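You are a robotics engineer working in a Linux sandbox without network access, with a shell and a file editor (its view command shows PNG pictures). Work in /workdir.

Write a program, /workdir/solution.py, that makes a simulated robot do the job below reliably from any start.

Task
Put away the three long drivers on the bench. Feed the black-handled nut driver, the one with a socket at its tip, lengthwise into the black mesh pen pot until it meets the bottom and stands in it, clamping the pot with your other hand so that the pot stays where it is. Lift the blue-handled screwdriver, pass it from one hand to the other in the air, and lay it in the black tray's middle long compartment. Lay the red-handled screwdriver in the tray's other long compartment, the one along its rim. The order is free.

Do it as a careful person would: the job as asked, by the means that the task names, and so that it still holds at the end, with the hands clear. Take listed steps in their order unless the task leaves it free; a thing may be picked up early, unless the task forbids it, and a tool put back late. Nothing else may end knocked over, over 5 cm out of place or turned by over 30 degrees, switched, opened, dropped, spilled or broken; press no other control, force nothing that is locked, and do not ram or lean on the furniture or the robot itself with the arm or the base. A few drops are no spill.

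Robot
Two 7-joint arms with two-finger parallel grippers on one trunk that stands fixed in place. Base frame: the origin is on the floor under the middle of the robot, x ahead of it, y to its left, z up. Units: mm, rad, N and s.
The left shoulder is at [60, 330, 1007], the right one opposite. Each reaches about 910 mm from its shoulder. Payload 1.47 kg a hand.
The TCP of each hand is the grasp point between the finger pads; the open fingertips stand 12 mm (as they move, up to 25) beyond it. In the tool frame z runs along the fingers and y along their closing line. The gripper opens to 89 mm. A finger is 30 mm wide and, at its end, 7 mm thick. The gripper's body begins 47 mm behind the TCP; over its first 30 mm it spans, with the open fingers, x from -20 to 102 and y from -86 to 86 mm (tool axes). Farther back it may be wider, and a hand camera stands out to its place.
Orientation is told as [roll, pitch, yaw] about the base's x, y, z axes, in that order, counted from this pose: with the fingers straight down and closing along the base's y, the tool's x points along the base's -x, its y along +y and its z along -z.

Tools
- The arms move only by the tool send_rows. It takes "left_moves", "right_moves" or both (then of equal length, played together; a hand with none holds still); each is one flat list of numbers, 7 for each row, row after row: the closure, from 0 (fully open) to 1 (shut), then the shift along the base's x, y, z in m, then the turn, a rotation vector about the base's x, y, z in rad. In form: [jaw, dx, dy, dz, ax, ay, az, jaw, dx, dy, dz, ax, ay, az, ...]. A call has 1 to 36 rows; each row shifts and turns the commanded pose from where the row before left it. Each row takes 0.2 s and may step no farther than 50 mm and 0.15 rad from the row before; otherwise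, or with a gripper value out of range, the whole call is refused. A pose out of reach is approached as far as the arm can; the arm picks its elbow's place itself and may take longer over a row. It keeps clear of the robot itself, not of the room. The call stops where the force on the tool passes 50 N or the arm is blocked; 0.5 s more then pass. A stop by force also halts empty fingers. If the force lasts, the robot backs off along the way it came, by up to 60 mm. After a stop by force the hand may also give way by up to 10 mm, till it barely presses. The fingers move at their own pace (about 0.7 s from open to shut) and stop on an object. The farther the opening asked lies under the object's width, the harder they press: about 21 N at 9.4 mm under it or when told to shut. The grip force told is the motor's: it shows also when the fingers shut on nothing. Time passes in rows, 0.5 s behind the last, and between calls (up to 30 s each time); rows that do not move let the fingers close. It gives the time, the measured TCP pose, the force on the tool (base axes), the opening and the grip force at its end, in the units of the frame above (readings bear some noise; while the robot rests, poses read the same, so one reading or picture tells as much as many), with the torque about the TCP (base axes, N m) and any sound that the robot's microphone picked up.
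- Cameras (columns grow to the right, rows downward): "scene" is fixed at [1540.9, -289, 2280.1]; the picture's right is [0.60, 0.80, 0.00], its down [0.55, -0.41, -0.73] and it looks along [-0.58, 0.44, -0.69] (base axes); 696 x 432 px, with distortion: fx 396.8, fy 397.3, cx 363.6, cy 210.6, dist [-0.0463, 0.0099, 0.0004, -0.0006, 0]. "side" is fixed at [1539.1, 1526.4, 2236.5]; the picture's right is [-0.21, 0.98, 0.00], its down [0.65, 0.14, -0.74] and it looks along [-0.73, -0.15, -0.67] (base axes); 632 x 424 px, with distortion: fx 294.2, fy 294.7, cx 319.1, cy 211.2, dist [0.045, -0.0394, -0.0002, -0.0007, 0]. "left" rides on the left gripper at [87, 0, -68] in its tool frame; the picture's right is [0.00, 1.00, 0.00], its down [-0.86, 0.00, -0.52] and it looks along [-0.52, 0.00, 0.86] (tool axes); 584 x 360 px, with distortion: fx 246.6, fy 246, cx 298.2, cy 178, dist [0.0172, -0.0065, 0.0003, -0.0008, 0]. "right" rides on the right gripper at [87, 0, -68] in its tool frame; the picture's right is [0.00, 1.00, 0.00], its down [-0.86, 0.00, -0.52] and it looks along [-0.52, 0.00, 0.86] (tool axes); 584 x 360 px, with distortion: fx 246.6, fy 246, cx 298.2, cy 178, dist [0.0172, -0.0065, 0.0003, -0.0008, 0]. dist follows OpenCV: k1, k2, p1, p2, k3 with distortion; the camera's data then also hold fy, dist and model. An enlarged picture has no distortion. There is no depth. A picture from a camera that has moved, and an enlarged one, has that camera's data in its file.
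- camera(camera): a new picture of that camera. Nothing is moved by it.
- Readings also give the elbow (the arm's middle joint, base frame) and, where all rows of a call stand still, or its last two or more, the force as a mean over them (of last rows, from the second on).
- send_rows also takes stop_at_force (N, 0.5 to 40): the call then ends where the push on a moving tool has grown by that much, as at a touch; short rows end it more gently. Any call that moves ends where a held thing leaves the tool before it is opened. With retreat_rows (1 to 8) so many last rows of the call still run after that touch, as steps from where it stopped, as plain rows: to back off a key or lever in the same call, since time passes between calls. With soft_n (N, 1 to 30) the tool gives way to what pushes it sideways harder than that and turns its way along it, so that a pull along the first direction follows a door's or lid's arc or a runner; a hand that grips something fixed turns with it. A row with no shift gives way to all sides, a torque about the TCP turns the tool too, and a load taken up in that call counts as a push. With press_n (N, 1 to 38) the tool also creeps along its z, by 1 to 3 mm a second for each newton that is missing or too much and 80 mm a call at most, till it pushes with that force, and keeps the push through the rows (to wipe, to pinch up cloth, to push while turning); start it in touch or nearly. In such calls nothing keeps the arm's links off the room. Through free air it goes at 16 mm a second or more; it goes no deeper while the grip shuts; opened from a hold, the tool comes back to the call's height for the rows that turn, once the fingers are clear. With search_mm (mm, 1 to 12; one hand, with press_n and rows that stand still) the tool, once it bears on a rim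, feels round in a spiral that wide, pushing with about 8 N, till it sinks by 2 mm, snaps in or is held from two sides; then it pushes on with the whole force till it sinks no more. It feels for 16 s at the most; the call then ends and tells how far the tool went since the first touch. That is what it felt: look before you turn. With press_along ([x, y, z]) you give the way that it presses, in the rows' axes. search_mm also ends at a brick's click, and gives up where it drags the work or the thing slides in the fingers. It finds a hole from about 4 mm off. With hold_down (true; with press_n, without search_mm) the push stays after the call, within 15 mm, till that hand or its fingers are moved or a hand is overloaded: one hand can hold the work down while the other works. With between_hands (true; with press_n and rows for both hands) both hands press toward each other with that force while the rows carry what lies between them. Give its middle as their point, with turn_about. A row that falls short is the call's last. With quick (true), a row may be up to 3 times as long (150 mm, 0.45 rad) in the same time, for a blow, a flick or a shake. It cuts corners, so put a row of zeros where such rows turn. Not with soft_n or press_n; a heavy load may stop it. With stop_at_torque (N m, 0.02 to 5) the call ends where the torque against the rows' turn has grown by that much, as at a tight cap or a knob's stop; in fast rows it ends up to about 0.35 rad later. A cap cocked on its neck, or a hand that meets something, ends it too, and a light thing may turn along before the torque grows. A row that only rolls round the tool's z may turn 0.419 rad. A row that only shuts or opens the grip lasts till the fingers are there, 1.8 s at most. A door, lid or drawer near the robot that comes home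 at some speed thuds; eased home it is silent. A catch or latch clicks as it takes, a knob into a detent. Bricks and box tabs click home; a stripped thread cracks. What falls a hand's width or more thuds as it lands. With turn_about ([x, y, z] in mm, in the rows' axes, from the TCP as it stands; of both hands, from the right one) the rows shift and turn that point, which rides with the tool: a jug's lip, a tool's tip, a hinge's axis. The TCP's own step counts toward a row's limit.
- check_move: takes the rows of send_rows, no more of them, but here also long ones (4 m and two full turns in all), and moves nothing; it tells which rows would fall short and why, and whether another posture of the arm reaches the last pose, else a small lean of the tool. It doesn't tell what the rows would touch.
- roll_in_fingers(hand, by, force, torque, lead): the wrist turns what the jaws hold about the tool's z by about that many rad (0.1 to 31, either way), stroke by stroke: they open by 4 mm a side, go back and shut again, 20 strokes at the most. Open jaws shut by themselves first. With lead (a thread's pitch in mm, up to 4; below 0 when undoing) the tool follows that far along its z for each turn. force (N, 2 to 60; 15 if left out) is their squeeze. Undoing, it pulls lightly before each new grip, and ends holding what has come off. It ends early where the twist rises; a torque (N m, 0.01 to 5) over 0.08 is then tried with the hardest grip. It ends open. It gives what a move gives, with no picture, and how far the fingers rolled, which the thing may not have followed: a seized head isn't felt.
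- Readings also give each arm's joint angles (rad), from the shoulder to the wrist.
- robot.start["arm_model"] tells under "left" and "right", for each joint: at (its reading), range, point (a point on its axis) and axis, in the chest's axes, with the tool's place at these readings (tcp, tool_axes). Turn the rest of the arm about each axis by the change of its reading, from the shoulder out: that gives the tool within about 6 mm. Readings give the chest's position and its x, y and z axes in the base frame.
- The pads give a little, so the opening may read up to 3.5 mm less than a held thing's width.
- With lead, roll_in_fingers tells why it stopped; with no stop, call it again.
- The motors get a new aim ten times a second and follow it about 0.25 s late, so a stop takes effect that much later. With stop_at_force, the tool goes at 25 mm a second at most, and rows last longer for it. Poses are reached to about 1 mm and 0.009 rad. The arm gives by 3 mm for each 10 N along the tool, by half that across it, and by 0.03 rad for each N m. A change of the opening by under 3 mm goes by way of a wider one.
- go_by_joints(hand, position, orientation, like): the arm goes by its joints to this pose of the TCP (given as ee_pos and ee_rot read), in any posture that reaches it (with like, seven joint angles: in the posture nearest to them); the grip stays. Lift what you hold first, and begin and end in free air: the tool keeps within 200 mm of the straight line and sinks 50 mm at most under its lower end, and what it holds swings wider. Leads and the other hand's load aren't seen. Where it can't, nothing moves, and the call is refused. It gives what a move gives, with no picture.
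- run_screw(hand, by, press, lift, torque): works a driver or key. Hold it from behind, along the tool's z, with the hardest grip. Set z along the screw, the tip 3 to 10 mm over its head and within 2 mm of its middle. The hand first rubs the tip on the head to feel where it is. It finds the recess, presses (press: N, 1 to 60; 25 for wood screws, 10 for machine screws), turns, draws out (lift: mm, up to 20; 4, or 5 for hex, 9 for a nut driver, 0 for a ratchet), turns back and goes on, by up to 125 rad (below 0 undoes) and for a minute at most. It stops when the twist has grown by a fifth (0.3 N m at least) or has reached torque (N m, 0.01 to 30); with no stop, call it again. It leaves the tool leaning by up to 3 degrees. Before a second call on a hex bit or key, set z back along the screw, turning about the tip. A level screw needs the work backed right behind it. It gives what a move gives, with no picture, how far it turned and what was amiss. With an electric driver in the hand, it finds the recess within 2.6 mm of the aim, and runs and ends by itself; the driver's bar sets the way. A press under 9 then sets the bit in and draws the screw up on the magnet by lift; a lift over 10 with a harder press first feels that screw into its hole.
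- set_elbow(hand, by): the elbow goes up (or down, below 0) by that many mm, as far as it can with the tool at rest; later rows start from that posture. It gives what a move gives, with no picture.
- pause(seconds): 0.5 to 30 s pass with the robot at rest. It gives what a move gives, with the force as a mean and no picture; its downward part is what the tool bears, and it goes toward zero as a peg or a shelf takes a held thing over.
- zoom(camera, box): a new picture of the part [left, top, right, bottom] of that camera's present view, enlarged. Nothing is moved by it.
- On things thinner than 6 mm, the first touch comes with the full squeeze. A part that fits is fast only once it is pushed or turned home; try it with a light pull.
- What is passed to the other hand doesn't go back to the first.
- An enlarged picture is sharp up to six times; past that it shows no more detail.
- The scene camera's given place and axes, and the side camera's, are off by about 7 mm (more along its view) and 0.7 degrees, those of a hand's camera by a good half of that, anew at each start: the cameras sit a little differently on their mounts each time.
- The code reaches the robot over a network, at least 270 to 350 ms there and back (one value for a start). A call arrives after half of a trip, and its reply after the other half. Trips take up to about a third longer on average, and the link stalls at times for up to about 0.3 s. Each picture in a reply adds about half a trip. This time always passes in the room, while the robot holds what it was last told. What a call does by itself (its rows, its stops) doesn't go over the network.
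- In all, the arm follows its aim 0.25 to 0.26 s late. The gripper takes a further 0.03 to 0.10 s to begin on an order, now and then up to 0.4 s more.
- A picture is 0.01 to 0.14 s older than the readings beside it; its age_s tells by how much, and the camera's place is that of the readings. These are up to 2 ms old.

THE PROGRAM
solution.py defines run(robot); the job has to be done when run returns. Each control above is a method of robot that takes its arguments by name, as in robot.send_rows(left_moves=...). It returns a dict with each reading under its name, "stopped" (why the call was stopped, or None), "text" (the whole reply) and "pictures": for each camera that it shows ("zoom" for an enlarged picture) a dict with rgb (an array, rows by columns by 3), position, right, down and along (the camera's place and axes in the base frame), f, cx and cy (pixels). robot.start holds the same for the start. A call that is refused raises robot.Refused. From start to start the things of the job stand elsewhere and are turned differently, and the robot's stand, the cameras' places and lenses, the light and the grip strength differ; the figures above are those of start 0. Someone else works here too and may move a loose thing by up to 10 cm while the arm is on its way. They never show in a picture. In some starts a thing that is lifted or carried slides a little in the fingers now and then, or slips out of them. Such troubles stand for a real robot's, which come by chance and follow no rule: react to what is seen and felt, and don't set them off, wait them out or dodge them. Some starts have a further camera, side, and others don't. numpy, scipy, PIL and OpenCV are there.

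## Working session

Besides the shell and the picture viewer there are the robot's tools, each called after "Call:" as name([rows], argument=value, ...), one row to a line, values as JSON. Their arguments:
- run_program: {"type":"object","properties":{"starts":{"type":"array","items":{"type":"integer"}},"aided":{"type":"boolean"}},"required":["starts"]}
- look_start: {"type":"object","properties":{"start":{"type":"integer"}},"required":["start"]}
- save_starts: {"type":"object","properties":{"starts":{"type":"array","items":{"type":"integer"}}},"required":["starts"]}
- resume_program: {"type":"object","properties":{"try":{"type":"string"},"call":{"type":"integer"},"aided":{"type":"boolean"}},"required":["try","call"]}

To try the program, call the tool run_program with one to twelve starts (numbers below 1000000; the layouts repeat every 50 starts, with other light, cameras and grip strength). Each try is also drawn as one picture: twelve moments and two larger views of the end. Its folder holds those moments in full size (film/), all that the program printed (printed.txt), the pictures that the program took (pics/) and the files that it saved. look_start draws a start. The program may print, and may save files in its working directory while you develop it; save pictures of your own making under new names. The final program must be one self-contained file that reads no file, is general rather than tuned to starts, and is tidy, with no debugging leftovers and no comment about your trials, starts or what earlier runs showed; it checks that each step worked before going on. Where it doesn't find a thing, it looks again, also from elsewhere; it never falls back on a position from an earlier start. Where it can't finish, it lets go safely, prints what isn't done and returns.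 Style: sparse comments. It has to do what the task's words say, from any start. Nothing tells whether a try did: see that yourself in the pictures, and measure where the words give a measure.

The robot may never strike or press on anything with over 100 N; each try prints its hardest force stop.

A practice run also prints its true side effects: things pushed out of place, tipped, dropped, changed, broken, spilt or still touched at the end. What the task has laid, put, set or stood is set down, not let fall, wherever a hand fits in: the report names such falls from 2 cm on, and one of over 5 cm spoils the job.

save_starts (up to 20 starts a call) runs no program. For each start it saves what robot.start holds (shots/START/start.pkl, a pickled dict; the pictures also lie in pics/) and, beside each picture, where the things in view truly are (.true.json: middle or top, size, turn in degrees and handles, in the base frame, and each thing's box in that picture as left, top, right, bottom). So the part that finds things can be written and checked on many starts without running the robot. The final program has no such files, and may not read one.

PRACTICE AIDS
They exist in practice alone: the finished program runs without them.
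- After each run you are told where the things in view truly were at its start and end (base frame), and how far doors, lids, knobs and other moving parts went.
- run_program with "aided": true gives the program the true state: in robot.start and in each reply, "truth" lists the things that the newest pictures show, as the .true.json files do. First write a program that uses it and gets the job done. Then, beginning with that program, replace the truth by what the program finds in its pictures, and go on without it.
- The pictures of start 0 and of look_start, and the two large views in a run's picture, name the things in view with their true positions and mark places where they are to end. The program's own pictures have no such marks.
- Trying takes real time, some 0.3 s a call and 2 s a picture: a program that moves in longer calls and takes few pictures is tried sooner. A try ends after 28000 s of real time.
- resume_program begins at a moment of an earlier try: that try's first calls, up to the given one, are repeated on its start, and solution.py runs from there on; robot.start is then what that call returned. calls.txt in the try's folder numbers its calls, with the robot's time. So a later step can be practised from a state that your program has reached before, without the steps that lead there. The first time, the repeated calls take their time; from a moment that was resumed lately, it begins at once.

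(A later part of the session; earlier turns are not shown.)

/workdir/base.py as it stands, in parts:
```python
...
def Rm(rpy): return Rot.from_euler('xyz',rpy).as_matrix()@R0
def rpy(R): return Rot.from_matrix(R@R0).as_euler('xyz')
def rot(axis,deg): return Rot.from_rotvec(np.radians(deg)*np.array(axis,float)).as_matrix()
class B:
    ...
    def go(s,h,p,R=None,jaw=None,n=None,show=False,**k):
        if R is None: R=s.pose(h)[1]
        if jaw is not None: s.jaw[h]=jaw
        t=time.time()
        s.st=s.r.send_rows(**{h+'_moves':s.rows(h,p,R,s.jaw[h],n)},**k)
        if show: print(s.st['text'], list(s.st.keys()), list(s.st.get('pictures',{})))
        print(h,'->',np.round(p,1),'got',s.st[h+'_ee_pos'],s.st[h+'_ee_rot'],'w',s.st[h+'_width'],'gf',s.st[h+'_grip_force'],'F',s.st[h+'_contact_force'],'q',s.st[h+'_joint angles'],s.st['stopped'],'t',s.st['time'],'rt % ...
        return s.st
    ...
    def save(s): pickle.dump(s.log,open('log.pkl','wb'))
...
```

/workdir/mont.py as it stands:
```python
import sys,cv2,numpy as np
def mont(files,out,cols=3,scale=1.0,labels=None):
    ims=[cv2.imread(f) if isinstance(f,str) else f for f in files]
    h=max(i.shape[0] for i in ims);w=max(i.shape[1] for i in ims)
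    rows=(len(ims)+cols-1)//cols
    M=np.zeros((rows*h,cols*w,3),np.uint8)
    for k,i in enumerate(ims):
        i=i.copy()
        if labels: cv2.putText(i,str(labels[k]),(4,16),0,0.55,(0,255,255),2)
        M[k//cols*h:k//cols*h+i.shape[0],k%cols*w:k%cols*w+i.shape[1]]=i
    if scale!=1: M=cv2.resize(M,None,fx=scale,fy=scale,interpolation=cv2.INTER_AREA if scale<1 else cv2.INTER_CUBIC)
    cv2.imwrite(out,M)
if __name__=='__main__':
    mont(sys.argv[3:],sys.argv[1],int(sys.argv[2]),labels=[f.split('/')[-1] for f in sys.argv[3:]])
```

```bash
cd /workdir; ls -R runs/004_start0 | head -80; cut -c1-900 runs/004_start0/printed.txt; cat runs/004_start0/calls.txt | cut -c1-200
```

```text
runs/004_start0:
calls.txt
film
film.png
log.pkl
pics
printed.txt
solution.py

runs/004_start0/film:
00_0s.png
01_0s.png
02_5s.png
03_5s.png
04_5s.png
05_12s.png
06_12s.png
07_17s.png
08_17s.png
09_17s.png
10_18s.png
11_18s.png

runs/004_start0/pics:
000_left.json
000_left.png
000_right.json
000_right.png
000_scene.json
000_scene.png
000_side.json
000_side.png
002_left.json
002_left.png
003_zoom.json
003_zoom.png
005_left.json
005_left.png
006_zoom.json
006_zoom.png
009_left.json
009_left.png
010_zoom.json
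010_zoom.png
013_right.json
013_right.png
014_zoom.json
014_zoom.png
016_right.json
016_right.png
017_zoom.json
017_zoom.png
<class 'list'> [{'name': 'pen pot', 'centre': [610.0, -15.0, 799.0], 'size': [80.0, 80.0, 98.0], 'yaw': 78.0, 'tilt': 0, 'foot_top_z': [750.0, 848.0]}, {'name': 'nut driver', 'centre': [633.0, 333.0, 765.0], 'size': [229.0, 34.0, 30.0], 'yaw': -93.0, 'tilt': 0, 'foot_top_z': [750.0, 780.0], 'handles': [[637.0, 401.0, 765.0]]}, {'name': 'instrument stand', 'centre': [124.0, 2170.0, 1025.0], 'size': [550.0, 360.0, 550.0], 'yaw': 0.0, 'tilt': 0, 'foot_top_z': [750.0, 1300.0]}, {'name': 'flat screwdriver', 'centre': [550.0, 220.0, 765.0], 'size': [214.0, 34.0, 31.0], 'yaw': 90.0, 'tilt': 0, 'foot_top_z': [750.0, 781.0], 'handles': [[550.0, 160.0, 765.0]]}, {'name': 'tool tray', 'top': [550.0, -316.0, 754.0], 'size': [272.0, 67.0], 'yaw': 0.0}, {'name': 'cross screwdriver', 'centre': [470.0, 179.0, 765.0], 'size': [204.0, 34.0, 31.0], 'yaw': -87.0, 'tilt': 0, 'foot_top_z': [750.0, 781.0], 'ha
['Refused', 'start']
time: 1.9
left_ee_pos: [499.9, 220.0, 950.7]
left_ee_rot: [0.0, 0.003, 0.0]
left_contact_force: [-1.2, -0.3, 0.1]
left_torque: [0.01, -0.05, -0.06]
left_width: 88.9
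left_grip_force: 0.1
left_joint angles: [0.548, -0.035, -0.3, 2.128, -0.01, 1.051, -2.889]
left_elbow: [103.5, 320.8, 1302.0]
right_ee_pos: [340.5, -193.4, 1110.7]
right_ee_rot: [0.0, 0.0, 0.0]
right_contact_force: [0.6, 0.6, -0.2]
right_torque: [-0.04, 0.0, 0.01]
right_width: 88.9
right_grip_force: 0.0
right_joint angles: [1.094, -0.625, -0.428, 2.122, -0.246, 1.599, -2.409]
right_elbow: [18.4, -460.4, 1273.0]
left joints allow a turn about the tool's z of: [0.175, -5.934]
chest position: [-0.2, -0.0, 1007.0]
chest axes: [[1.0, 0.0, 0.0001], [0.0, 1.0, 0.0], [-0.0001, 0.0, 1.0]] ['stopped', 'text', 'time', 'left_ee_pos', 'left_ee_rot', 'left_contact_force', 'left_torque', 'left_width', 'left_grip_force', 'left_joint angles', 'left_elbow', 'right_ee_pos', 'right_ee_rot', 'right_contact_force', 'right_torque', 'right_width', 'right_grip_force', 'right_joint angles', 'right_elbow', "left joints allow a turn about the tool's z of", 'chest position', 'chest axes', 'truth', 'pictures'] []
left -> [500 220 950] got [499.9, 220.0, 950.7] [0.0, 0.003, 0.0] w 88.9 gf 0.1 F [-1.2, -0.3, 0.1] q [0.548, -0.035, -0.3, 2.128, -0.01, 1.051, -2.889] None t 1.9 rt 2.0
taken ['stopped', 'text', 'taken', 'truth', 'pictures']
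2.92 times; it has an f, cx and cy of its own {'position': array([ 413.2,  219.9, 1017.1]), 'right': array([1.6e-03, 1.0e+00, 4.0e-04]), 'down': array([ 0.8556, -0.0016,  0.5175]), 'along': array([ 5.175e-01, -5.000e-04, -8.556e-01]), 'f': 720.9, 'cx': 286.4, 'cy': 344.6, 'age_s': 0.032, 'rgb': (359, 584, 3)}
left -> [550 220 900] got [549.2, 220.2, 899.7] [0.0, 0.541, -0.003] w 88.9 gf 0.0 F [-0.4, 1.3, 0.6] q [0.368, 0.649, -0.278, 1.337, 0.218, 1.721, -3.074] None t 4.7 rt 2.7
left -> [630 330 860] got [631.9, 329.7, 858.8] [0.0, 0.539, 0.002] w 88.9 gf 0.0 F [0.5, 0.5, 0.3] q [-0.094, 1.086, 0.262, 0.691, -0.194, 1.923, -3.063] None t 8.0 rt 3.2
right -> [ 560 -320  980] got [559.7, -320.9, 979.3] [0.0, 0.541, 0.0] w 88.9 gf 0.1 F [-0.4, -0.7, -0.1] q [2.501, -1.1, -1.646, 1.075, -0.833, 2.204, -2.574] None t 12.3 rt 5.0
right -> [600 -15 940] got [599.6, -14.9, 941.7] [-0.004, 0.005, 0.0] w 88.9 gf 0.1 F [-0.6, 1.1, -0.2] q [2.923, -1.091, -1.682, 1.265, -1.079, 1.621, -2.112] None t 15.8 rt 3.4
right hand would fall short: row 1 (row 1: joint 1 at its end (1 is at the shoulder); short by 395.0 mm and 0.0 rad; no clear posture reaches the last pose from here)
{'stopped': None, 'text': 'right hand would fall short: row 1 (row 1: joint 1 at its end (1 is at the shoulder); short by 13.0 mm and 0.0 rad; another posture of the arm reaches the last pose)', 'right hand would fall short': 'row 1 (row 1: joint 1 at its end (1 is at the shoulder); short by 13.0 mm and 0.0 rad; another posture of the arm reaches the last pose)', 'truth': [{'name': 'pen pot', 'centre': [610.0, -15.0, 799.0], 'size': [80.0, 80.0, 98.0], 'yaw': 78.0, 'tilt': 0, 'foot_top_z': [750.0, 848.0]}, {'name': 'nut driver', 'centre': [633.0, 333.0, 765.0], 'size': [229.0, 34.0, 30.0], 'yaw': -93.0, 'tilt':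 0, 'foot_top_z': [750.0, 780.0], 'handles': [[637.0, 401.0, 765.0]]}, {'name': 'instrument stand', 'centre': [124.0, 2170.0, 1025.0], 'size': [550.0, 360.0, 550.0], 'yaw': 0.0, 'tilt': 0, 'foot_top_z': [750.0, 1300.0]}, {'name': 'flat screwdriver', 'centre': [550.0, 220.0, 765.0],
1 1.9 s send_rows
2 2.2 s camera
3 2.7 s zoom
4 4.7 s send_rows
5 5.0 s camera
6 5.4 s zoom
7 8.0 s send_rows
8 8.3 s camera
9 8.8 s zoom
10 12.3 s send_rows
11 12.7 s camera
12 13.1 s zoom
13 15.8 s send_rows
14 16.1 s camera
15 16.6 s zoom
16 17.1 s check_move
17 17.4 s check_move
```

View /workdir/runs/004_start0/film.png

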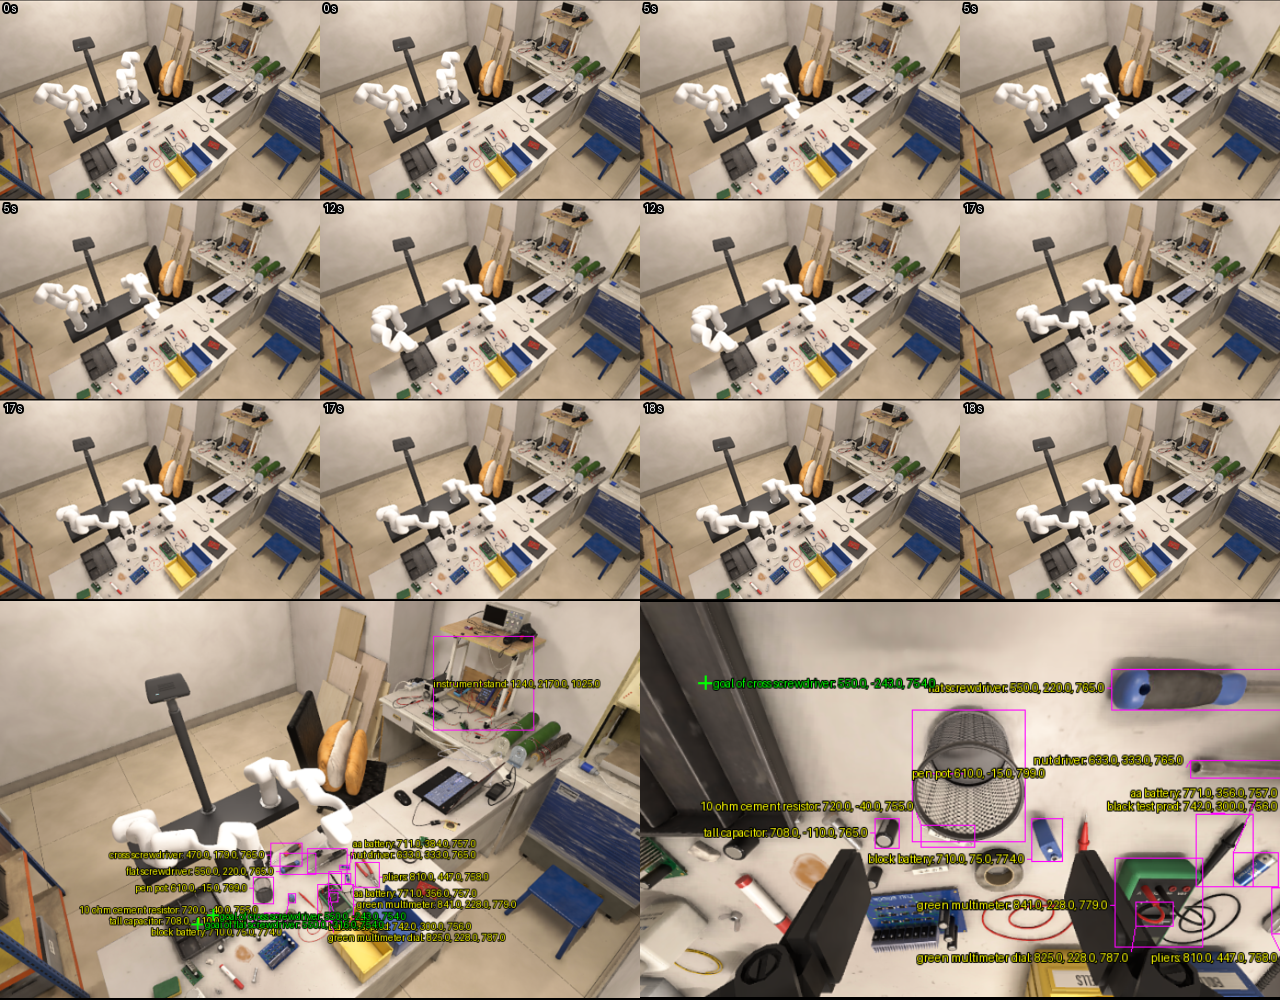

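```bash
cd /workdir; python3 mont.py v/a.png 3 runs/004_start0/pics/0{02_left,03_zoom,05_left,06_zoom,09_left,10_zoom,13_right,14_zoom,17_zoom}.png
```

```text
(no output)
```

View /workdir/v/a.png

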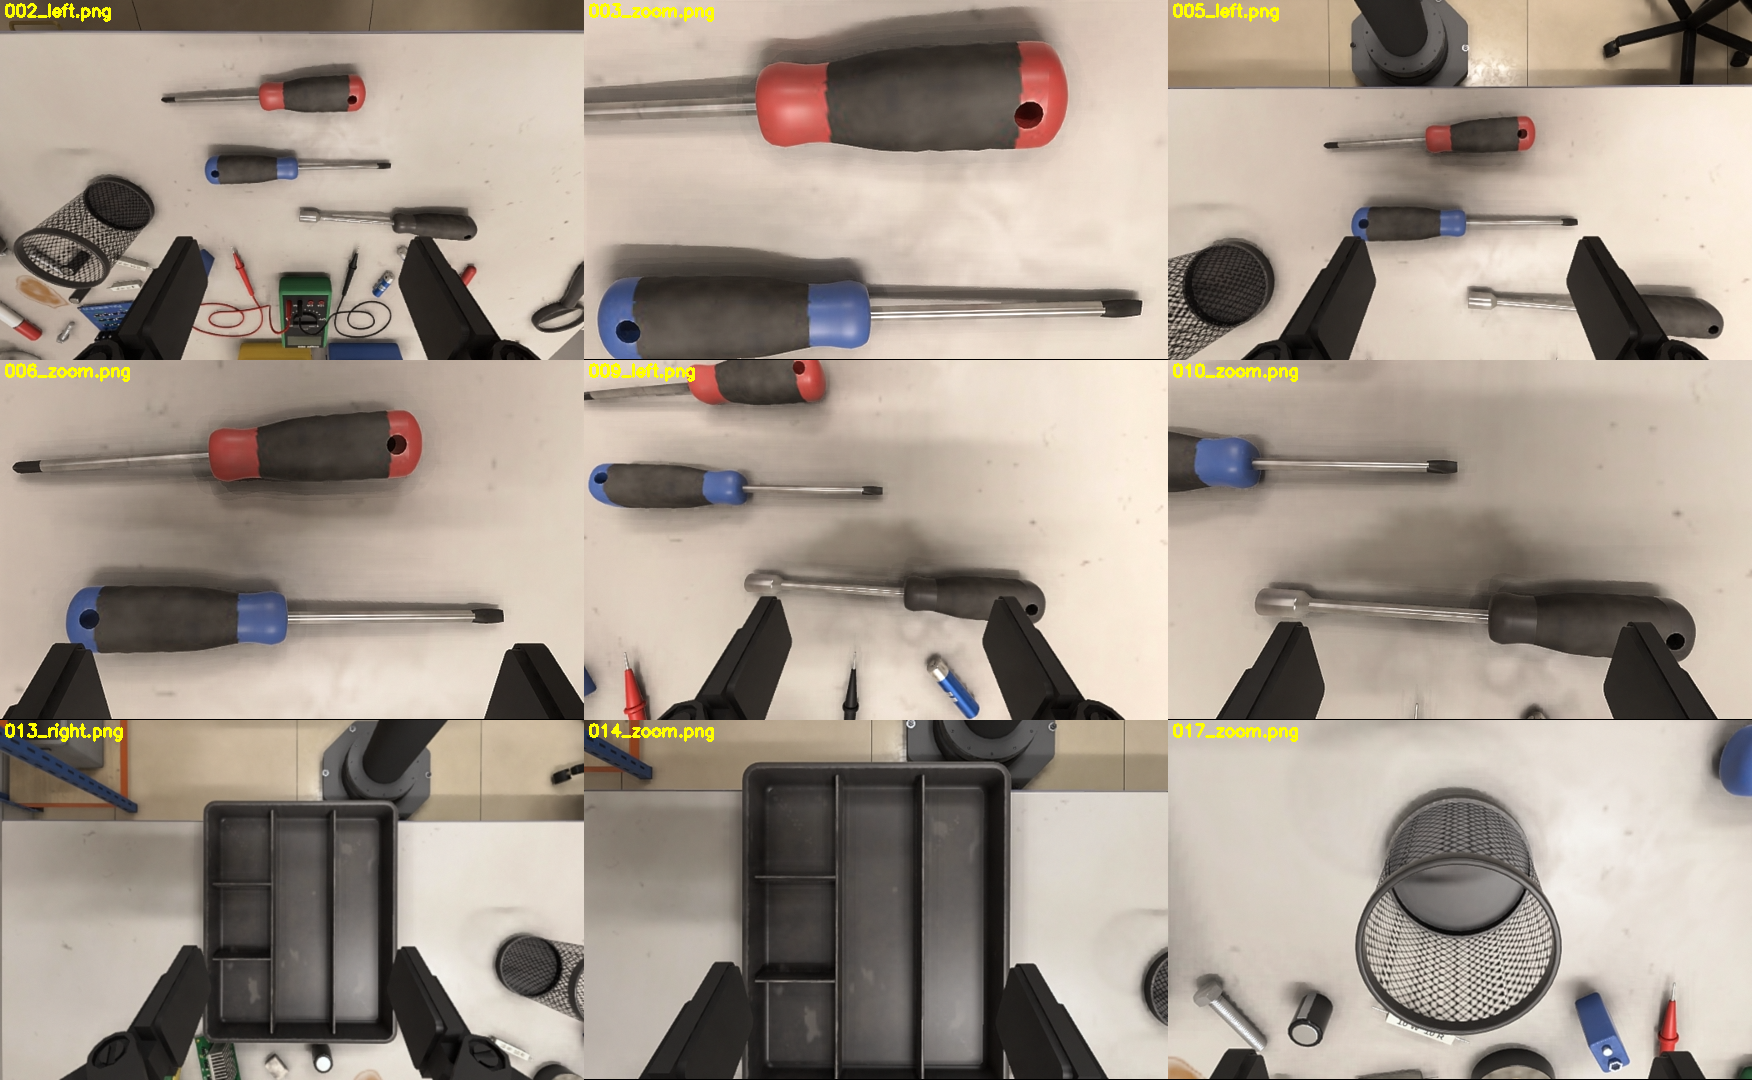

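```bash
cd /workdir; cat > kin.py <<'E'
import numpy as np
from scipy.spatial.transform import Rotation as Rot
R0=np.diag([-1.,1,-1])
def skew(a): return np.array([[0,-a[2],a[1]],[a[2],0,-a[0]],[-a[1],a[0],0]])
class Chain:
    def __init__(s,start,h):
        m=start['arm_model'][h]
        o=np.array(start['chest position'],float)
        s.q0=np.array(m['at']); s.lo,s.hi=np.array(m['range']).T
        s.pts=np.array(m['point'])+o
        s.ax=np.array(m['axis']); s.ax/=np.linalg.norm(s.ax,axis=1)[:,None]
        s.tcp=np.array(m['tcp'])+o
        s.R=Rot.from_matrix(np.array(m['tool_axes']).T).as_matrix()
        s.K=np.array([skew(a) for a in s.ax]); s.K2=s.K@s.K
    def fk(s,q):
        q=np.atleast_2d(q); n=len(q); d=q-s.q0
        R=np.tile(np.eye(3),(n,1,1)); t=np.zeros((n,3)); P=np.empty((n,7,3)); A=np.empty((n,7,3))
        for j in range(7):
            P[:,j]=R@s.pts[j]+t; A[:,j]=R@s.ax[j]
            R=R@(np.eye(3)+np.sin(d[:,j,None,None])*s.K[j]+(1-np.cos(d[:,j,None,None]))*s.K2[j])
            t=P[:,j]-R@s.pts[j]
        return R@s.tcp+t,R@s.R,P,A
    def ik(s,p,R,seed,rest=None,iters=60,w=np.array([.3,.3,1,.3,.3,.3,.1])):
        q=np.atleast_2d(seed).astype(float).copy()
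        n=max(len(q),len(np.atleast_2d(p))); q=np.broadcast_to(q,(n,7)).copy()
        for it in range(iters):
            t,Rt,P,A=s.fk(q)
            e=np.c_[(p-t)/300,Rot.from_matrix(R@Rt.transpose(0,2,1)).as_rotvec()]
            J=np.concatenate([np.cross(A,t[:,None]-P)/300,A],2).transpose(0,2,1)
            Ji=J.transpose(0,2,1)@np.linalg.inv(J@J.transpose(0,2,1)+1e-3*np.eye(6))
            z=np.zeros_like(q)
            if it<iters-8:
                z=2*(np.maximum(s.lo+.5-q,0)-np.maximum(q-s.hi+.5,0))*.5
                if rest is not None: z+=.4*w*(rest-q)
            dq=(Ji@(e-(J@z[...,None])[...,0])[...,None])[...,0]+z
            dq*=np.minimum(1,.35/np.maximum(np.abs(dq).max(1),1e-9))[:,None]
            q=np.clip(q+dq,s.lo+.02,s.hi-.02)
        t,Rt,P,A=s.fk(q)
        err=np.linalg.norm(p-t,axis=1)+300*Rot.from_matrix(R@Rt.transpose(0,2,1)).magnitude()
        return q,err
E
python3 - <<'E'
import pickle,numpy as np
from kin import *
from base import Rm,rot
np.set_printoptions(precision=2,suppress=True,linewidth=160)
st=pickle.load(open('shots/0/start.pkl','rb'))
C={h:Chain(st,h) for h in('left','right')}
for tag,c,box,r,s in pickle.load(open('runs/004_start0/log.pkl','rb')):
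    if box: continue
    p,R,P,A=C[c].fk(s[c+'_joint angles'])
    print(c,p[0]-s[c+'_ee_pos'],Rot.from_matrix(R[0]@Rm(s[c+'_ee_rot']).T).as_rotvec()*1000,P[0,3]-s[c+'_elbow'])
    pic=r['pictures'][c]; Rt=Rm(s[c+'_ee_rot'])
    print('   cam',Rt.T@(pic['position']-s[c+'_ee_pos']),Rt.T@pic['along']*100,Rt.T@pic['right']*100,pic['age_s'])
for h in C:
    p,R,P,A=C[h].fk(np.zeros(7)); print(h,p,R,P,A,sep='\n')
import time
for h,sg in(('left',1),('right',-1)):
  for name,p,R in [('down180',[500,sg*220,800],rot([0,0,1],180)@R0),('side',[500,0,900],rot([1,0,0],-sg*80)@R0),('side camup',[500,0,830],rot([1,0,0],-sg*80)@rot([0,0,1],sg*90)@R0),('side camdown',[500,0,930],rot([1,0,0],-sg*65)@rot([0,0,1],-sg*90)@R0)]:
    seeds=np.array([[0,.3,0,1.2,a,1,b] for a in(-1.2,0,1.2) for b in(-2,0,2)])
    t=time.time();q,e=C[h].ik(np.array(p,float),R,seeds,rest=np.array([0,.3,0,1.2,0,1,0]))
    print(h,name,R[:,0],time.time()-t); print(np.c_[q,e][np.argsort(e)][:4])
E
```

```text
left [-0.52 -0.11 -0.38] [-0.62  1.25 -0.48] [-1.48  1.7  -0.43]
   cam [ 87.2    0.1  -66.44] [-52.    -0.08  85.41] [ -0.16 100.    -0.  ] 0.02
left [-0.03  0.37 -0.24] [0.16 1.13 0.25] [-1.16 -1.29 -1.08]
   cam [ 86.42  -0.22 -66.95] [-51.74  -0.02  85.58] [ -0.21 100.    -0.1 ] 0.028
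left [-0.17 -0.82 -0.23] [-0.1   1.32 -1.58] [-0.61 -0.52  0.16]
   cam [ 86.62  -0.22 -66.7 ] [-51.67  -0.04  85.62] [ -0.21 100.    -0.08] 0.038
right [-0.22 -0.13 -0.12] [ 1.72  1.08 -1.57] [-2.79 -1.4  -0.69]
   cam [ 86.78   1.   -68.14] [-51.84   0.01  85.51] [ -0.2  100.    -0.13] 0.027
right [-0.15 -0.07  0.12] [ 0.75 -0.68  0.76] [-0.37  0.23  1.5 ]
   cam [ 86.54   0.23 -68.07] [-51.92   0.23  85.47] [ -0.07 100.    -0.31] 0.044
left
[[ -41.17  329.95 1889.26]]
[[[-1.  0.  0.]
  [-0. -1. -0.]
  [ 0. -0.  1.]]]
[[[  59.9   330.   1007.  ]
  [  59.9   330.   1007.  ]
  [  59.94  329.99 1300.  ]
  [ 112.4   330.04 1299.99]
  [  34.88  330.   1642.46]
  [  34.88  330.   1642.46]
  [ -41.17  329.95 1739.46]]]
[[[ 0.  0. -1.]
  [-0.  1.  0.]
  [-0. -0. -1.]
  [-0.  1. -0.]
  [ 0.  0. -1.]
  [-0.  1.  0.]
  [-0.  0. -1.]]]
right
[[ -41.11 -329.98 1889.3 ]]
[[[-1. -0.  0.]
  [ 0. -1.  0.]
  [ 0.  0.  1.]]]
[[[  59.9  -330.   1007.  ]
  [  59.9  -330.   1007.  ]
  [  59.95 -330.   1299.99]
  [ 112.39 -330.02 1299.97]
  [  34.87 -329.96 1642.49]
  [  34.87 -329.96 1642.49]
  [ -41.1  -329.99 1739.5 ]]]
[[[ 0.  0.  1.]
  [ 0.  1.  0.]
  [ 0.  0.  1.]
  [ 0.  1. -0.]
  [ 0.  0.  1.]
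  [ 0.  1. -0.]
  [ 0.  0.  1.]]]
left down180 [ 1. -0.  0.] 0.01967453956604004
[[ 0.19  0.22  0.05  2.3  -0.02  0.62  0.26  0.  ]
 [ 0.19  0.22  0.05  2.3  -0.02  0.62  0.26  0.  ]
 [ 0.19  0.22  0.05  2.3  -0.02  0.62  0.26  0.  ]
 [ 0.19  0.22  0.05  2.3  -0.02  0.62  0.26  0.  ]]
left side [-1.  0.  0.] 0.019376516342163086
[[  0.1    0.41   0.16   2.18   1.65   1.24   2.13   0.  ]
 [  2.51  -1.38  -2.     1.67  -2.65  -0.64  -0.52   0.  ]
 [  0.1    0.41   0.16   2.18   1.65   1.24   2.13   0.  ]
 [  0.27   0.41  -0.03   2.18   1.69   1.31  -3.03 333.67]]
left side camup [-0.   -0.17  0.98] 0.01977372169494629
[[ 0.08  0.6   0.18  2.12  1.66  1.23 -2.72  0.  ]
 [-0.01  1.1   0.2   1.72 -1.61 -1.21  0.34  0.  ]
 [ 0.08  0.6   0.18  2.12  1.66  1.23 -2.72  0.  ]
 [ 2.2  -1.55 -1.88  2.24  0.12  0.26 -1.92  0.  ]]
left side camdown [-0.    0.42 -0.91] 0.02141094207763672
[[0.21 0.22 0.12 2.18 1.47 1.02 0.84 0.  ]
 [0.21 0.22 0.12 2.18 1.47 1.02 0.84 0.  ]
 [0.21 0.22 0.12 2.18 1.47 1.02 0.84 0.  ]
 [0.21 0.22 0.12 2.18 1.47 1.02 0.84 0.  ]]
right down180 [ 1. -0.  0.] 0.018624067306518555
[[ 0.19  0.22  0.05  2.3  -0.02  0.62  0.26  0.  ]
 [ 0.19  0.22  0.05  2.3  -0.02  0.62  0.26  0.  ]
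 [ 0.19  0.22  0.05  2.3  -0.02  0.62  0.26  0.  ]
 [ 0.19  0.22  0.05  2.3  -0.02  0.62  0.26  0.  ]]
right side [-1.  0.  0.] 0.019518375396728516
[[  0.09   0.41   0.16   2.18   1.65   1.24   2.13   0.  ]
 [  2.51  -1.38  -2.     1.67  -2.65  -0.64  -0.52   0.  ]
 [  0.09   0.41   0.16   2.18   1.65   1.24   2.13   0.  ]
 [  0.27   0.41  -0.03   2.18   1.69   1.31  -3.03 333.68]]
right side camup [-0.    0.17  0.98] 0.01955890655517578
[[ 2.2  -1.55 -1.88  2.24  0.12  0.26 -1.92  0.  ]
 [ 0.08  0.6   0.18  2.12  1.66  1.23 -2.72  0.  ]
 [ 0.08  0.6   0.18  2.12  1.66  1.23 -2.72  0.  ]
 [-0.01  1.1   0.2   1.72 -1.61 -1.21  0.34  0.  ]]
right side camdown [-0.   -0.42 -0.91] 0.019508838653564453
[[ 0.21  0.23  0.12  2.18  1.47  1.02  0.84  0.  ]
 [ 0.21  0.23  0.12  2.18  1.47  1.02  0.84  0.  ]
 [ 0.21  0.23  0.12  2.18  1.47  1.02  0.84  0.  ]
 [ 0.09  0.68  0.09  1.79 -1.78 -1.09 -2.38  0.  ]]
```

```bash
cd /workdir; cat kin.py base.py > solution.py; cat >> solution.py <<'E'
def run(robot):
    b=B(robot)
    C={h:Chain(robot.start,h) for h in('left','right')}
    def gj(h,p,R,seed):
        q,e=C[h].ik(np.array(p,float),R,np.array(seed),rest=np.array([0,.3,0,1.2,0,1,0]))
        t=b.st['time']
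        try:
            b.st=robot.go_by_joints(hand=h,position=[float(x) for x in p],orientation=[float(x) for x in rpy(R)],like=[float(x) for x in q[0]])
        except robot.Refused as ex:
            print('REFUSED',ex); return
        print(h,'gj',p,np.round(q[0],2),e,'->',b.st[h+'_ee_pos'],b.st[h+'_ee_rot'],np.round(rpy(R),3),b.st[h+'_joint angles'],b.st['stopped'],'dt',b.st['time']-t)
        print('   ',[k for k in b.st if k not in robot.start])
    gj('left',[450,90,1000],rot([0,0,1],90)@R0,[0,.3,0,2,0,1,-1.5])
    gj('right',[450,-150,1080],rot([1,0,0],59)@rot([0,0,1],90)@R0,[.2,.2,.1,2,1.4,1,.8])
    b.pic('right',tag='front_open')
    for j in (0,.3,.55,.62,1):
        b.go('left',[450,90,1000],jaw=j,n=5)
        b.pic('right',[200,100,400,260],tag=f'front{j}')
        b.pic('left',tag=f'own{j}')
    b.go('left',[450,90,1000],jaw=.6,n=5)
    b.pic('right',tag='front')
    b.go('left',[450,90,1000],rot([0,0,1],180)@R0)
    b.pic('right',tag='side')
    b.pic('right',[150,40,450,240],tag='side')
    b.go('left',[450,90,1000],jaw=0,n=5)
    b.pic('right',[150,40,450,240],tag='side0')
    b.go('left',[450,180,930],jaw=0)
    b.pic('right',tag='sidefar')
    b.go('left',[450,180,930],rot([0,0,1],-90)@R0)
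    b.pic('right',tag='backfar')
    b.save()
E
```

```text
(no output)
```

Call:
run_program(starts=[0])

```text
start 0: the program ran to its end; ended at 39 s after 29 calls; force stops 0; side effects: none; picture: runs/005_start0/film.png
truly, at the start (base frame, mm): pen pot middle [610.0, -15.0, 799.0], turned 78.0 degrees; nut driver middle [633.0, 333.0, 765.0], turned -93.0 degrees; instrument stand middle [124.0, 2170.0, 1025.0], turned 0.0 degrees; flat screwdriver middle [550.0, 220.0, 765.0], turned 90.0 degrees; tool tray top [550.0, -316.0, 754.0], turned 0.0 degrees; cross screwdriver middle [470.0, 179.0, 765.0], turned -87.0 degrees; tool tray top [550.0, -243.0, 754.0], turned 0.0 degrees; tool tray middle [550.0, -320.0, 767.0], turned 0.0 degrees
truly, at the end (base frame, mm): pen pot middle [610.0, -15.0, 799.0], turned 78.0 degrees; nut driver middle [633.0, 333.0, 765.0], turned -93.0 degrees; instrument stand middle [124.0, 2170.0, 1025.0], turned 0.0 degrees; flat screwdriver middle [550.0, 220.0, 765.0], turned 90.0 degrees; tool tray top [550.0, -316.0, 754.0], turned 0.0 degrees; cross screwdriver middle [470.0, 179.0, 765.0], turned -87.0 degrees; tool tray top [550.0, -243.0, 754.0], turned 0.0 degrees; block battery middle [710.0, 75.0, 774.0], turned 30.0 degrees; red test prod middle [742.0, 129.0, 756.0], turned 9.0 degrees; black test prod middle [742.0, 300.0, 756.0], turned -5.0 degrees; aa battery middle [711.0, 384.0, 757.0], turned 40.0 degrees; tool tray middle [550.0, -320.0, 767.0], turned 0.0 degrees; 10 ohm cement resistor middle [720.0, -40.0, 755.0], turned 65.0 degrees; insulating tape middle [775.0, 25.0, 759.0], turned 0.0 degrees; green multimeter dial middle [825.0, 228.0, 787.0], turned to -90.0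 degrees (shut -90.0, open 90.0); aa battery middle [771.0, 356.0, 757.0], turned -20.0 degrees
truly, parts that move: green multimeter dial turns from -90 (shut) to 90 (open) degrees: -90 at the start, -90 to -90 on the way, -90 at the end
left gj [450, 90, 1000] [ 0.42 -0.06  0.12  2.01  0.01  1.19 -1.03] [3.98280314e-13] -> [450.0, 90.3, 999.9] [-0.004, 0.0, 1.574] [0.    0.    1.571] [0.529, -0.061, 0.023, 2.016, 0.0, 1.185, -1.016] None dt 2.6
    []
right gj [450, -150, 1080] [ 0.01 -0.26 -0.06  2.26  1.04  1.38  1.18] [3.36536036e-13] -> [450.3, -150.4, 1079.5] [0.0, -1.03, 1.572] [ 0.    -1.03   1.571] [0.068, -0.257, -0.106, 2.257, 1.033, 1.374, 1.185] None dt 5.0
    []
left -> [ 450   90 1000] got [449.8, 90.1, 1000.0] [-0.004, 0.0, 1.573] w 88.9 gf 0.0 F [0.1, 0.1, -0.2] q [0.529, -0.061, 0.023, 2.016, 0.0, 1.185, -1.018] None t 9.9 rt 1.6
left -> [ 450   90 1000] got [449.8, 90.1, 1000.0] [-0.004, 0.0, 1.573] w 62.0 gf 0.1 F [-0.4, -0.2, 0.0] q [0.529, -0.061, 0.023, 2.016, 0.0, 1.185, -1.018] None t 13.1 rt 2.6
left -> [ 450   90 1000] got [449.8, 90.1, 1000.0] [-0.004, 0.0, 1.573] w 39.7 gf 0.1 F [-0.8, 0.2, -0.3] q [0.529, -0.061, 0.023, 2.016, 0.0, 1.185, -1.018] None t 16.2 rt 2.0
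left -> [ 450   90 1000] got [449.8, 90.1, 1000.0] [-0.004, 0.0, 1.573] w 34.1 gf 0.1 F [-0.1, 0.1, 0.1] q [0.529, -0.061, 0.023, 2.016, 0.0, 1.185, -1.018] None t 19.2 rt 2.1
left -> [ 450   90 1000] got [449.8, 90.1, 1000.0] [-0.004, 0.0, 1.573] w 0.1 gf 17.0 F [-0.5, 0.0, -0.1] q [0.529, -0.061, 0.023, 2.016, 0.0, 1.185, -1.018] None t 22.4 rt 3.0
left -> [ 450   90 1000] got [449.8, 90.1, 1000.0] [-0.004, 0.0, 1.573] w 36.0 gf 0.1 F [-0.2, 0.6, 0.1] q [0.529, -0.061, 0.023, 2.016, 0.0, 1.185, -1.018] None t 25.5 rt 2.8
left -> [ 450   90 1000] got [450.0, 89.4, 999.9] [0.0, 0.0, 3.14] w 36.0 gf 0.0 F [-0.1, 0.3, 0.6] q [0.473, -0.059, 0.077, 2.012, 0.005, 1.187, 0.546] None t 29.4 rt 3.5
left -> [ 450   90 1000] got [450.8, 90.6, 999.8] [0.0, 0.0, 3.137] w 88.4 gf 0.1 F [0.6, -0.8, 0.0] q [0.473, -0.058, 0.075, 2.012, 0.005, 1.187, 0.541] None t 32.6 rt 2.5
left -> [450 180 930] got [446.2, 178.9, 930.4] [0.002, 0.002, 3.135] w 88.4 gf 0.0 F [0.0, -0.3, 0.0] q [0.387, -0.14, -0.016, 2.304, 0.0, 0.976, 0.367] None t 34.5 rt 1.6
left -> [450 180 930] got [452.8, 180.5, 929.4] [-0.002, -0.002, -1.566] w 88.4 gf 0.0 F [0.3, -0.2, 0.4] q [0.274, -0.12, 0.087, 2.285, 0.014, 0.976, 1.927] None t 38.3 rt 4.2
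```

```bash
cd /workdir; ls runs/005_start0/pics/*.png; python3 - <<'E'
import pickle,cv2
from mont import *
L=pickle.load(open('runs/005_start0/log.pkl','rb'))
ims=[list(r['pictures'].values())[0]['rgb'][...,::-1].copy() for t,c,b,r,s in L]
tags=[t for t,*_ in L]
print([(t,i.shape) for t,i in zip(tags,ims)])
sel=[0,1,5,7,9,11,12,13,14,15,16,8]
mont([ims[i] for i in sel],'v/a.png',3,labels=[tags[i] for i in sel])
E
```

```text
runs/005_start0/pics/000_left.png
runs/005_start0/pics/000_right.png
runs/005_start0/pics/000_scene.png
runs/005_start0/pics/000_side.png
runs/005_start0/pics/004_right.png
runs/005_start0/pics/006_zoom.png
runs/005_start0/pics/007_left.png
runs/005_start0/pics/010_zoom.png
runs/005_start0/pics/011_left.png
runs/005_start0/pics/013_zoom.png
runs/005_start0/pics/014_left.png
runs/005_start0/pics/017_zoom.png
runs/005_start0/pics/018_left.png
runs/005_start0/pics/020_zoom.png
runs/005_start0/pics/021_left.png
runs/005_start0/pics/024_right.png
runs/005_start0/pics/026_right.png
runs/005_start0/pics/027_zoom.png
runs/005_start0/pics/030_zoom.png
runs/005_start0/pics/032_right.png
runs/005_start0/pics/035_right.png
[('front_open', (360, 584, 3)), ('front0', (359, 584, 3)), ('own0', (360, 584, 3)), ('front0.3', (359, 584, 3)), ('own0.3', (360, 584, 3)), ('front0.55', (359, 584, 3)), ('own0.55', (360, 584, 3)), ('front0.62', (359, 584, 3)), ('own0.62', (360, 584, 3)), ('front1', (359, 584, 3)), ('own1', (360, 584, 3)), ('front', (360, 584, 3)), ('side', (360, 584, 3)), ('side', (359, 584, 3)), ('side0', (359, 584, 3)), ('sidefar', (360, 584, 3)), ('backfar', (360, 584, 3))]
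```

View /workdir/v/a.png

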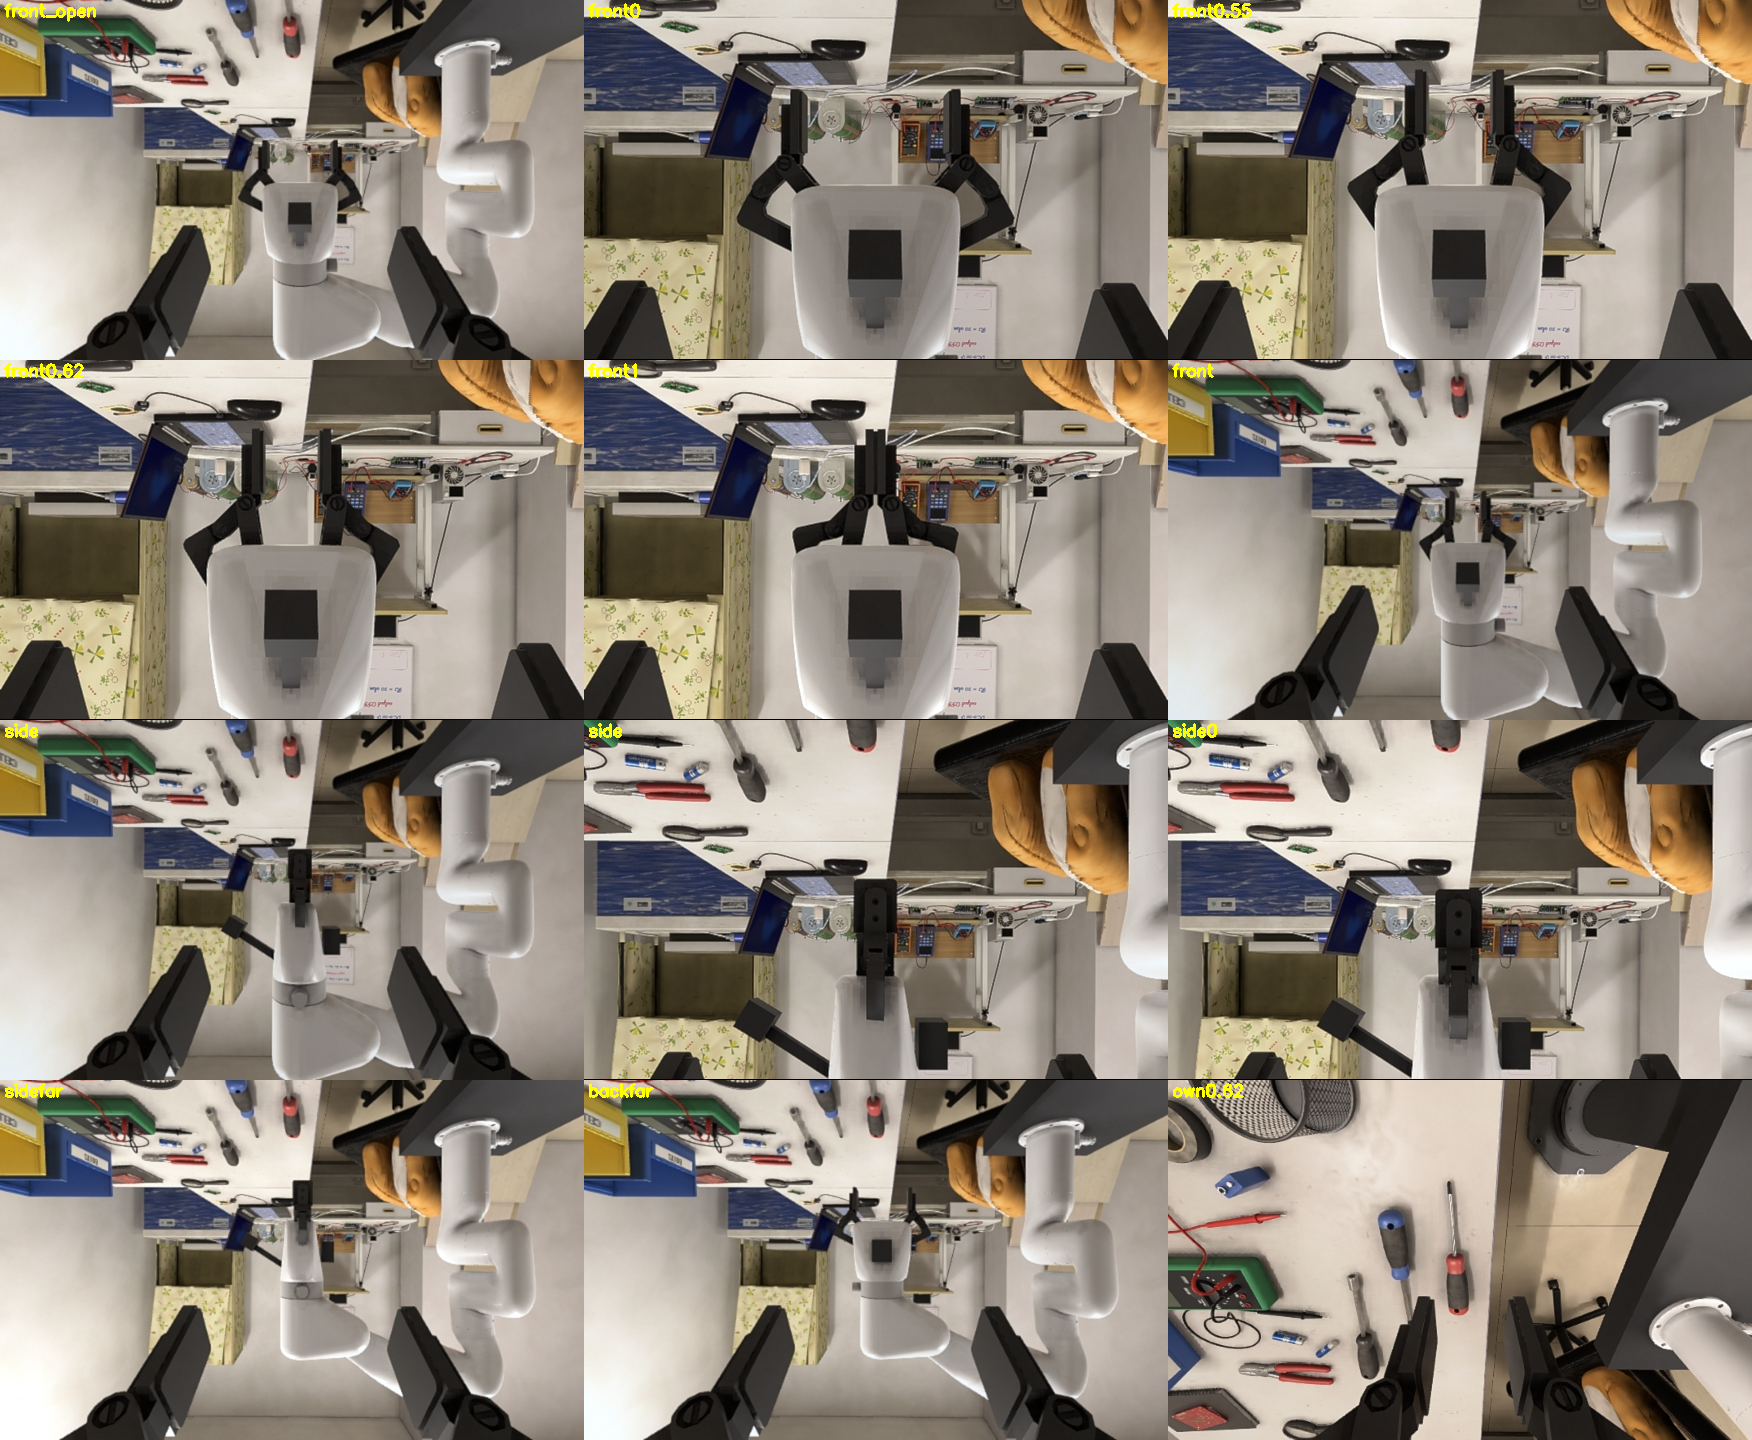

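```bash
cd /workdir; cat > cam.py <<'E'
import numpy as np,cv2
def project(pic,P):
    P=np.asarray(P,float)-pic['position']
    z=P@pic['along']; x=P@pic['right']/z; y=P@pic['down']/z
    if pic.get('dist') is not None:
        k1,k2,p1,p2,k3=pic['dist']; r2=x*x+y*y; g=1+r2*(k1+r2*(k2+r2*k3))
        x,y=x*g+2*p1*x*y+p2*(r2+2*x*x),y*g+p1*(r2+2*y*y)+2*p2*x*y
    return np.stack([pic['f']*x+pic['cx'],pic.get('fy',pic['f'])*y+pic['cy']],-1)
def ortho(pic,o,a,b,ra,rb,k=4,grid=10):
    A,Bb=np.meshgrid(np.arange(ra[0],ra[1],1/k),np.arange(rb[0],rb[1],1/k))
    uv=project(pic,o+A[...,None]*a+Bb[...,None]*b).astype(np.float32)
    im=cv2.remap(pic['rgb'][...,::-1].copy(),uv[...,0],uv[...,1],cv2.INTER_CUBIC)
    if grid:
        ov=im.copy()
        for v in range(int(np.ceil(ra[0]/grid))*grid,int(ra[1]),grid):
            x=int((v-ra[0])*k); cv2.line(ov,(x,0),(x,9999),(0,255,0) if v else (0,0,255),1)
        for v in range(int(np.ceil(rb[0]/grid))*grid,int(rb[1]),grid):
            y=int((v-rb[0])*k); cv2.line(ov,(0,y),(9999,y),(0,255,0) if v else (0,0,255),1)
        im=cv2.addWeighted(im,.7,ov,.3,0)
        for v in range(int(np.ceil(ra[0]/grid/2))*grid*2,int(ra[1]),grid*2): cv2.putText(im,str(v),(int((v-ra[0])*k)-8,im.shape[0]-4),0,.38,(0,255,255),1)
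        for v in range(int(np.ceil(rb[0]/grid/2))*grid*2,int(rb[1]),grid*2): cv2.putText(im,str(v),(2,int((v-rb[0])*k)+4),0,.38,(0,255,255),1)
    return im
E
python3 - <<'E'
import pickle,cv2
from mont import *
from cam import *
from base import *
L=pickle.load(open('runs/005_start0/log.pkl','rb'))
out=[]
def g(im): return (255*(im/255.)**.6).astype(np.uint8)
for i,ax in [(1,1),(5,1),(9,1)]:
    t,c,b,r,s=L[i]; pic=list(r['pictures'].values())[0]; R=Rm(s['left_ee_rot'])
    out.append(g(ortho(pic,np.array(s['left_ee_pos']),R[:,ax],R[:,2],(-95,95),(-100,35),3)))
for i,ax in [(12,0),(15,0),(16,1)]:
    t,c,b,r,s=L[i]; pic=list(r['pictures'].values())[0]; R=Rm(s['left_ee_rot'])
    out.append(g(ortho(pic,np.array(s['left_ee_pos']),R[:,ax],R[:,2],(-150,135),(-310,35),2,20)))
mont(out,'v/a.png',3)
E
```

```text
(no output)
```

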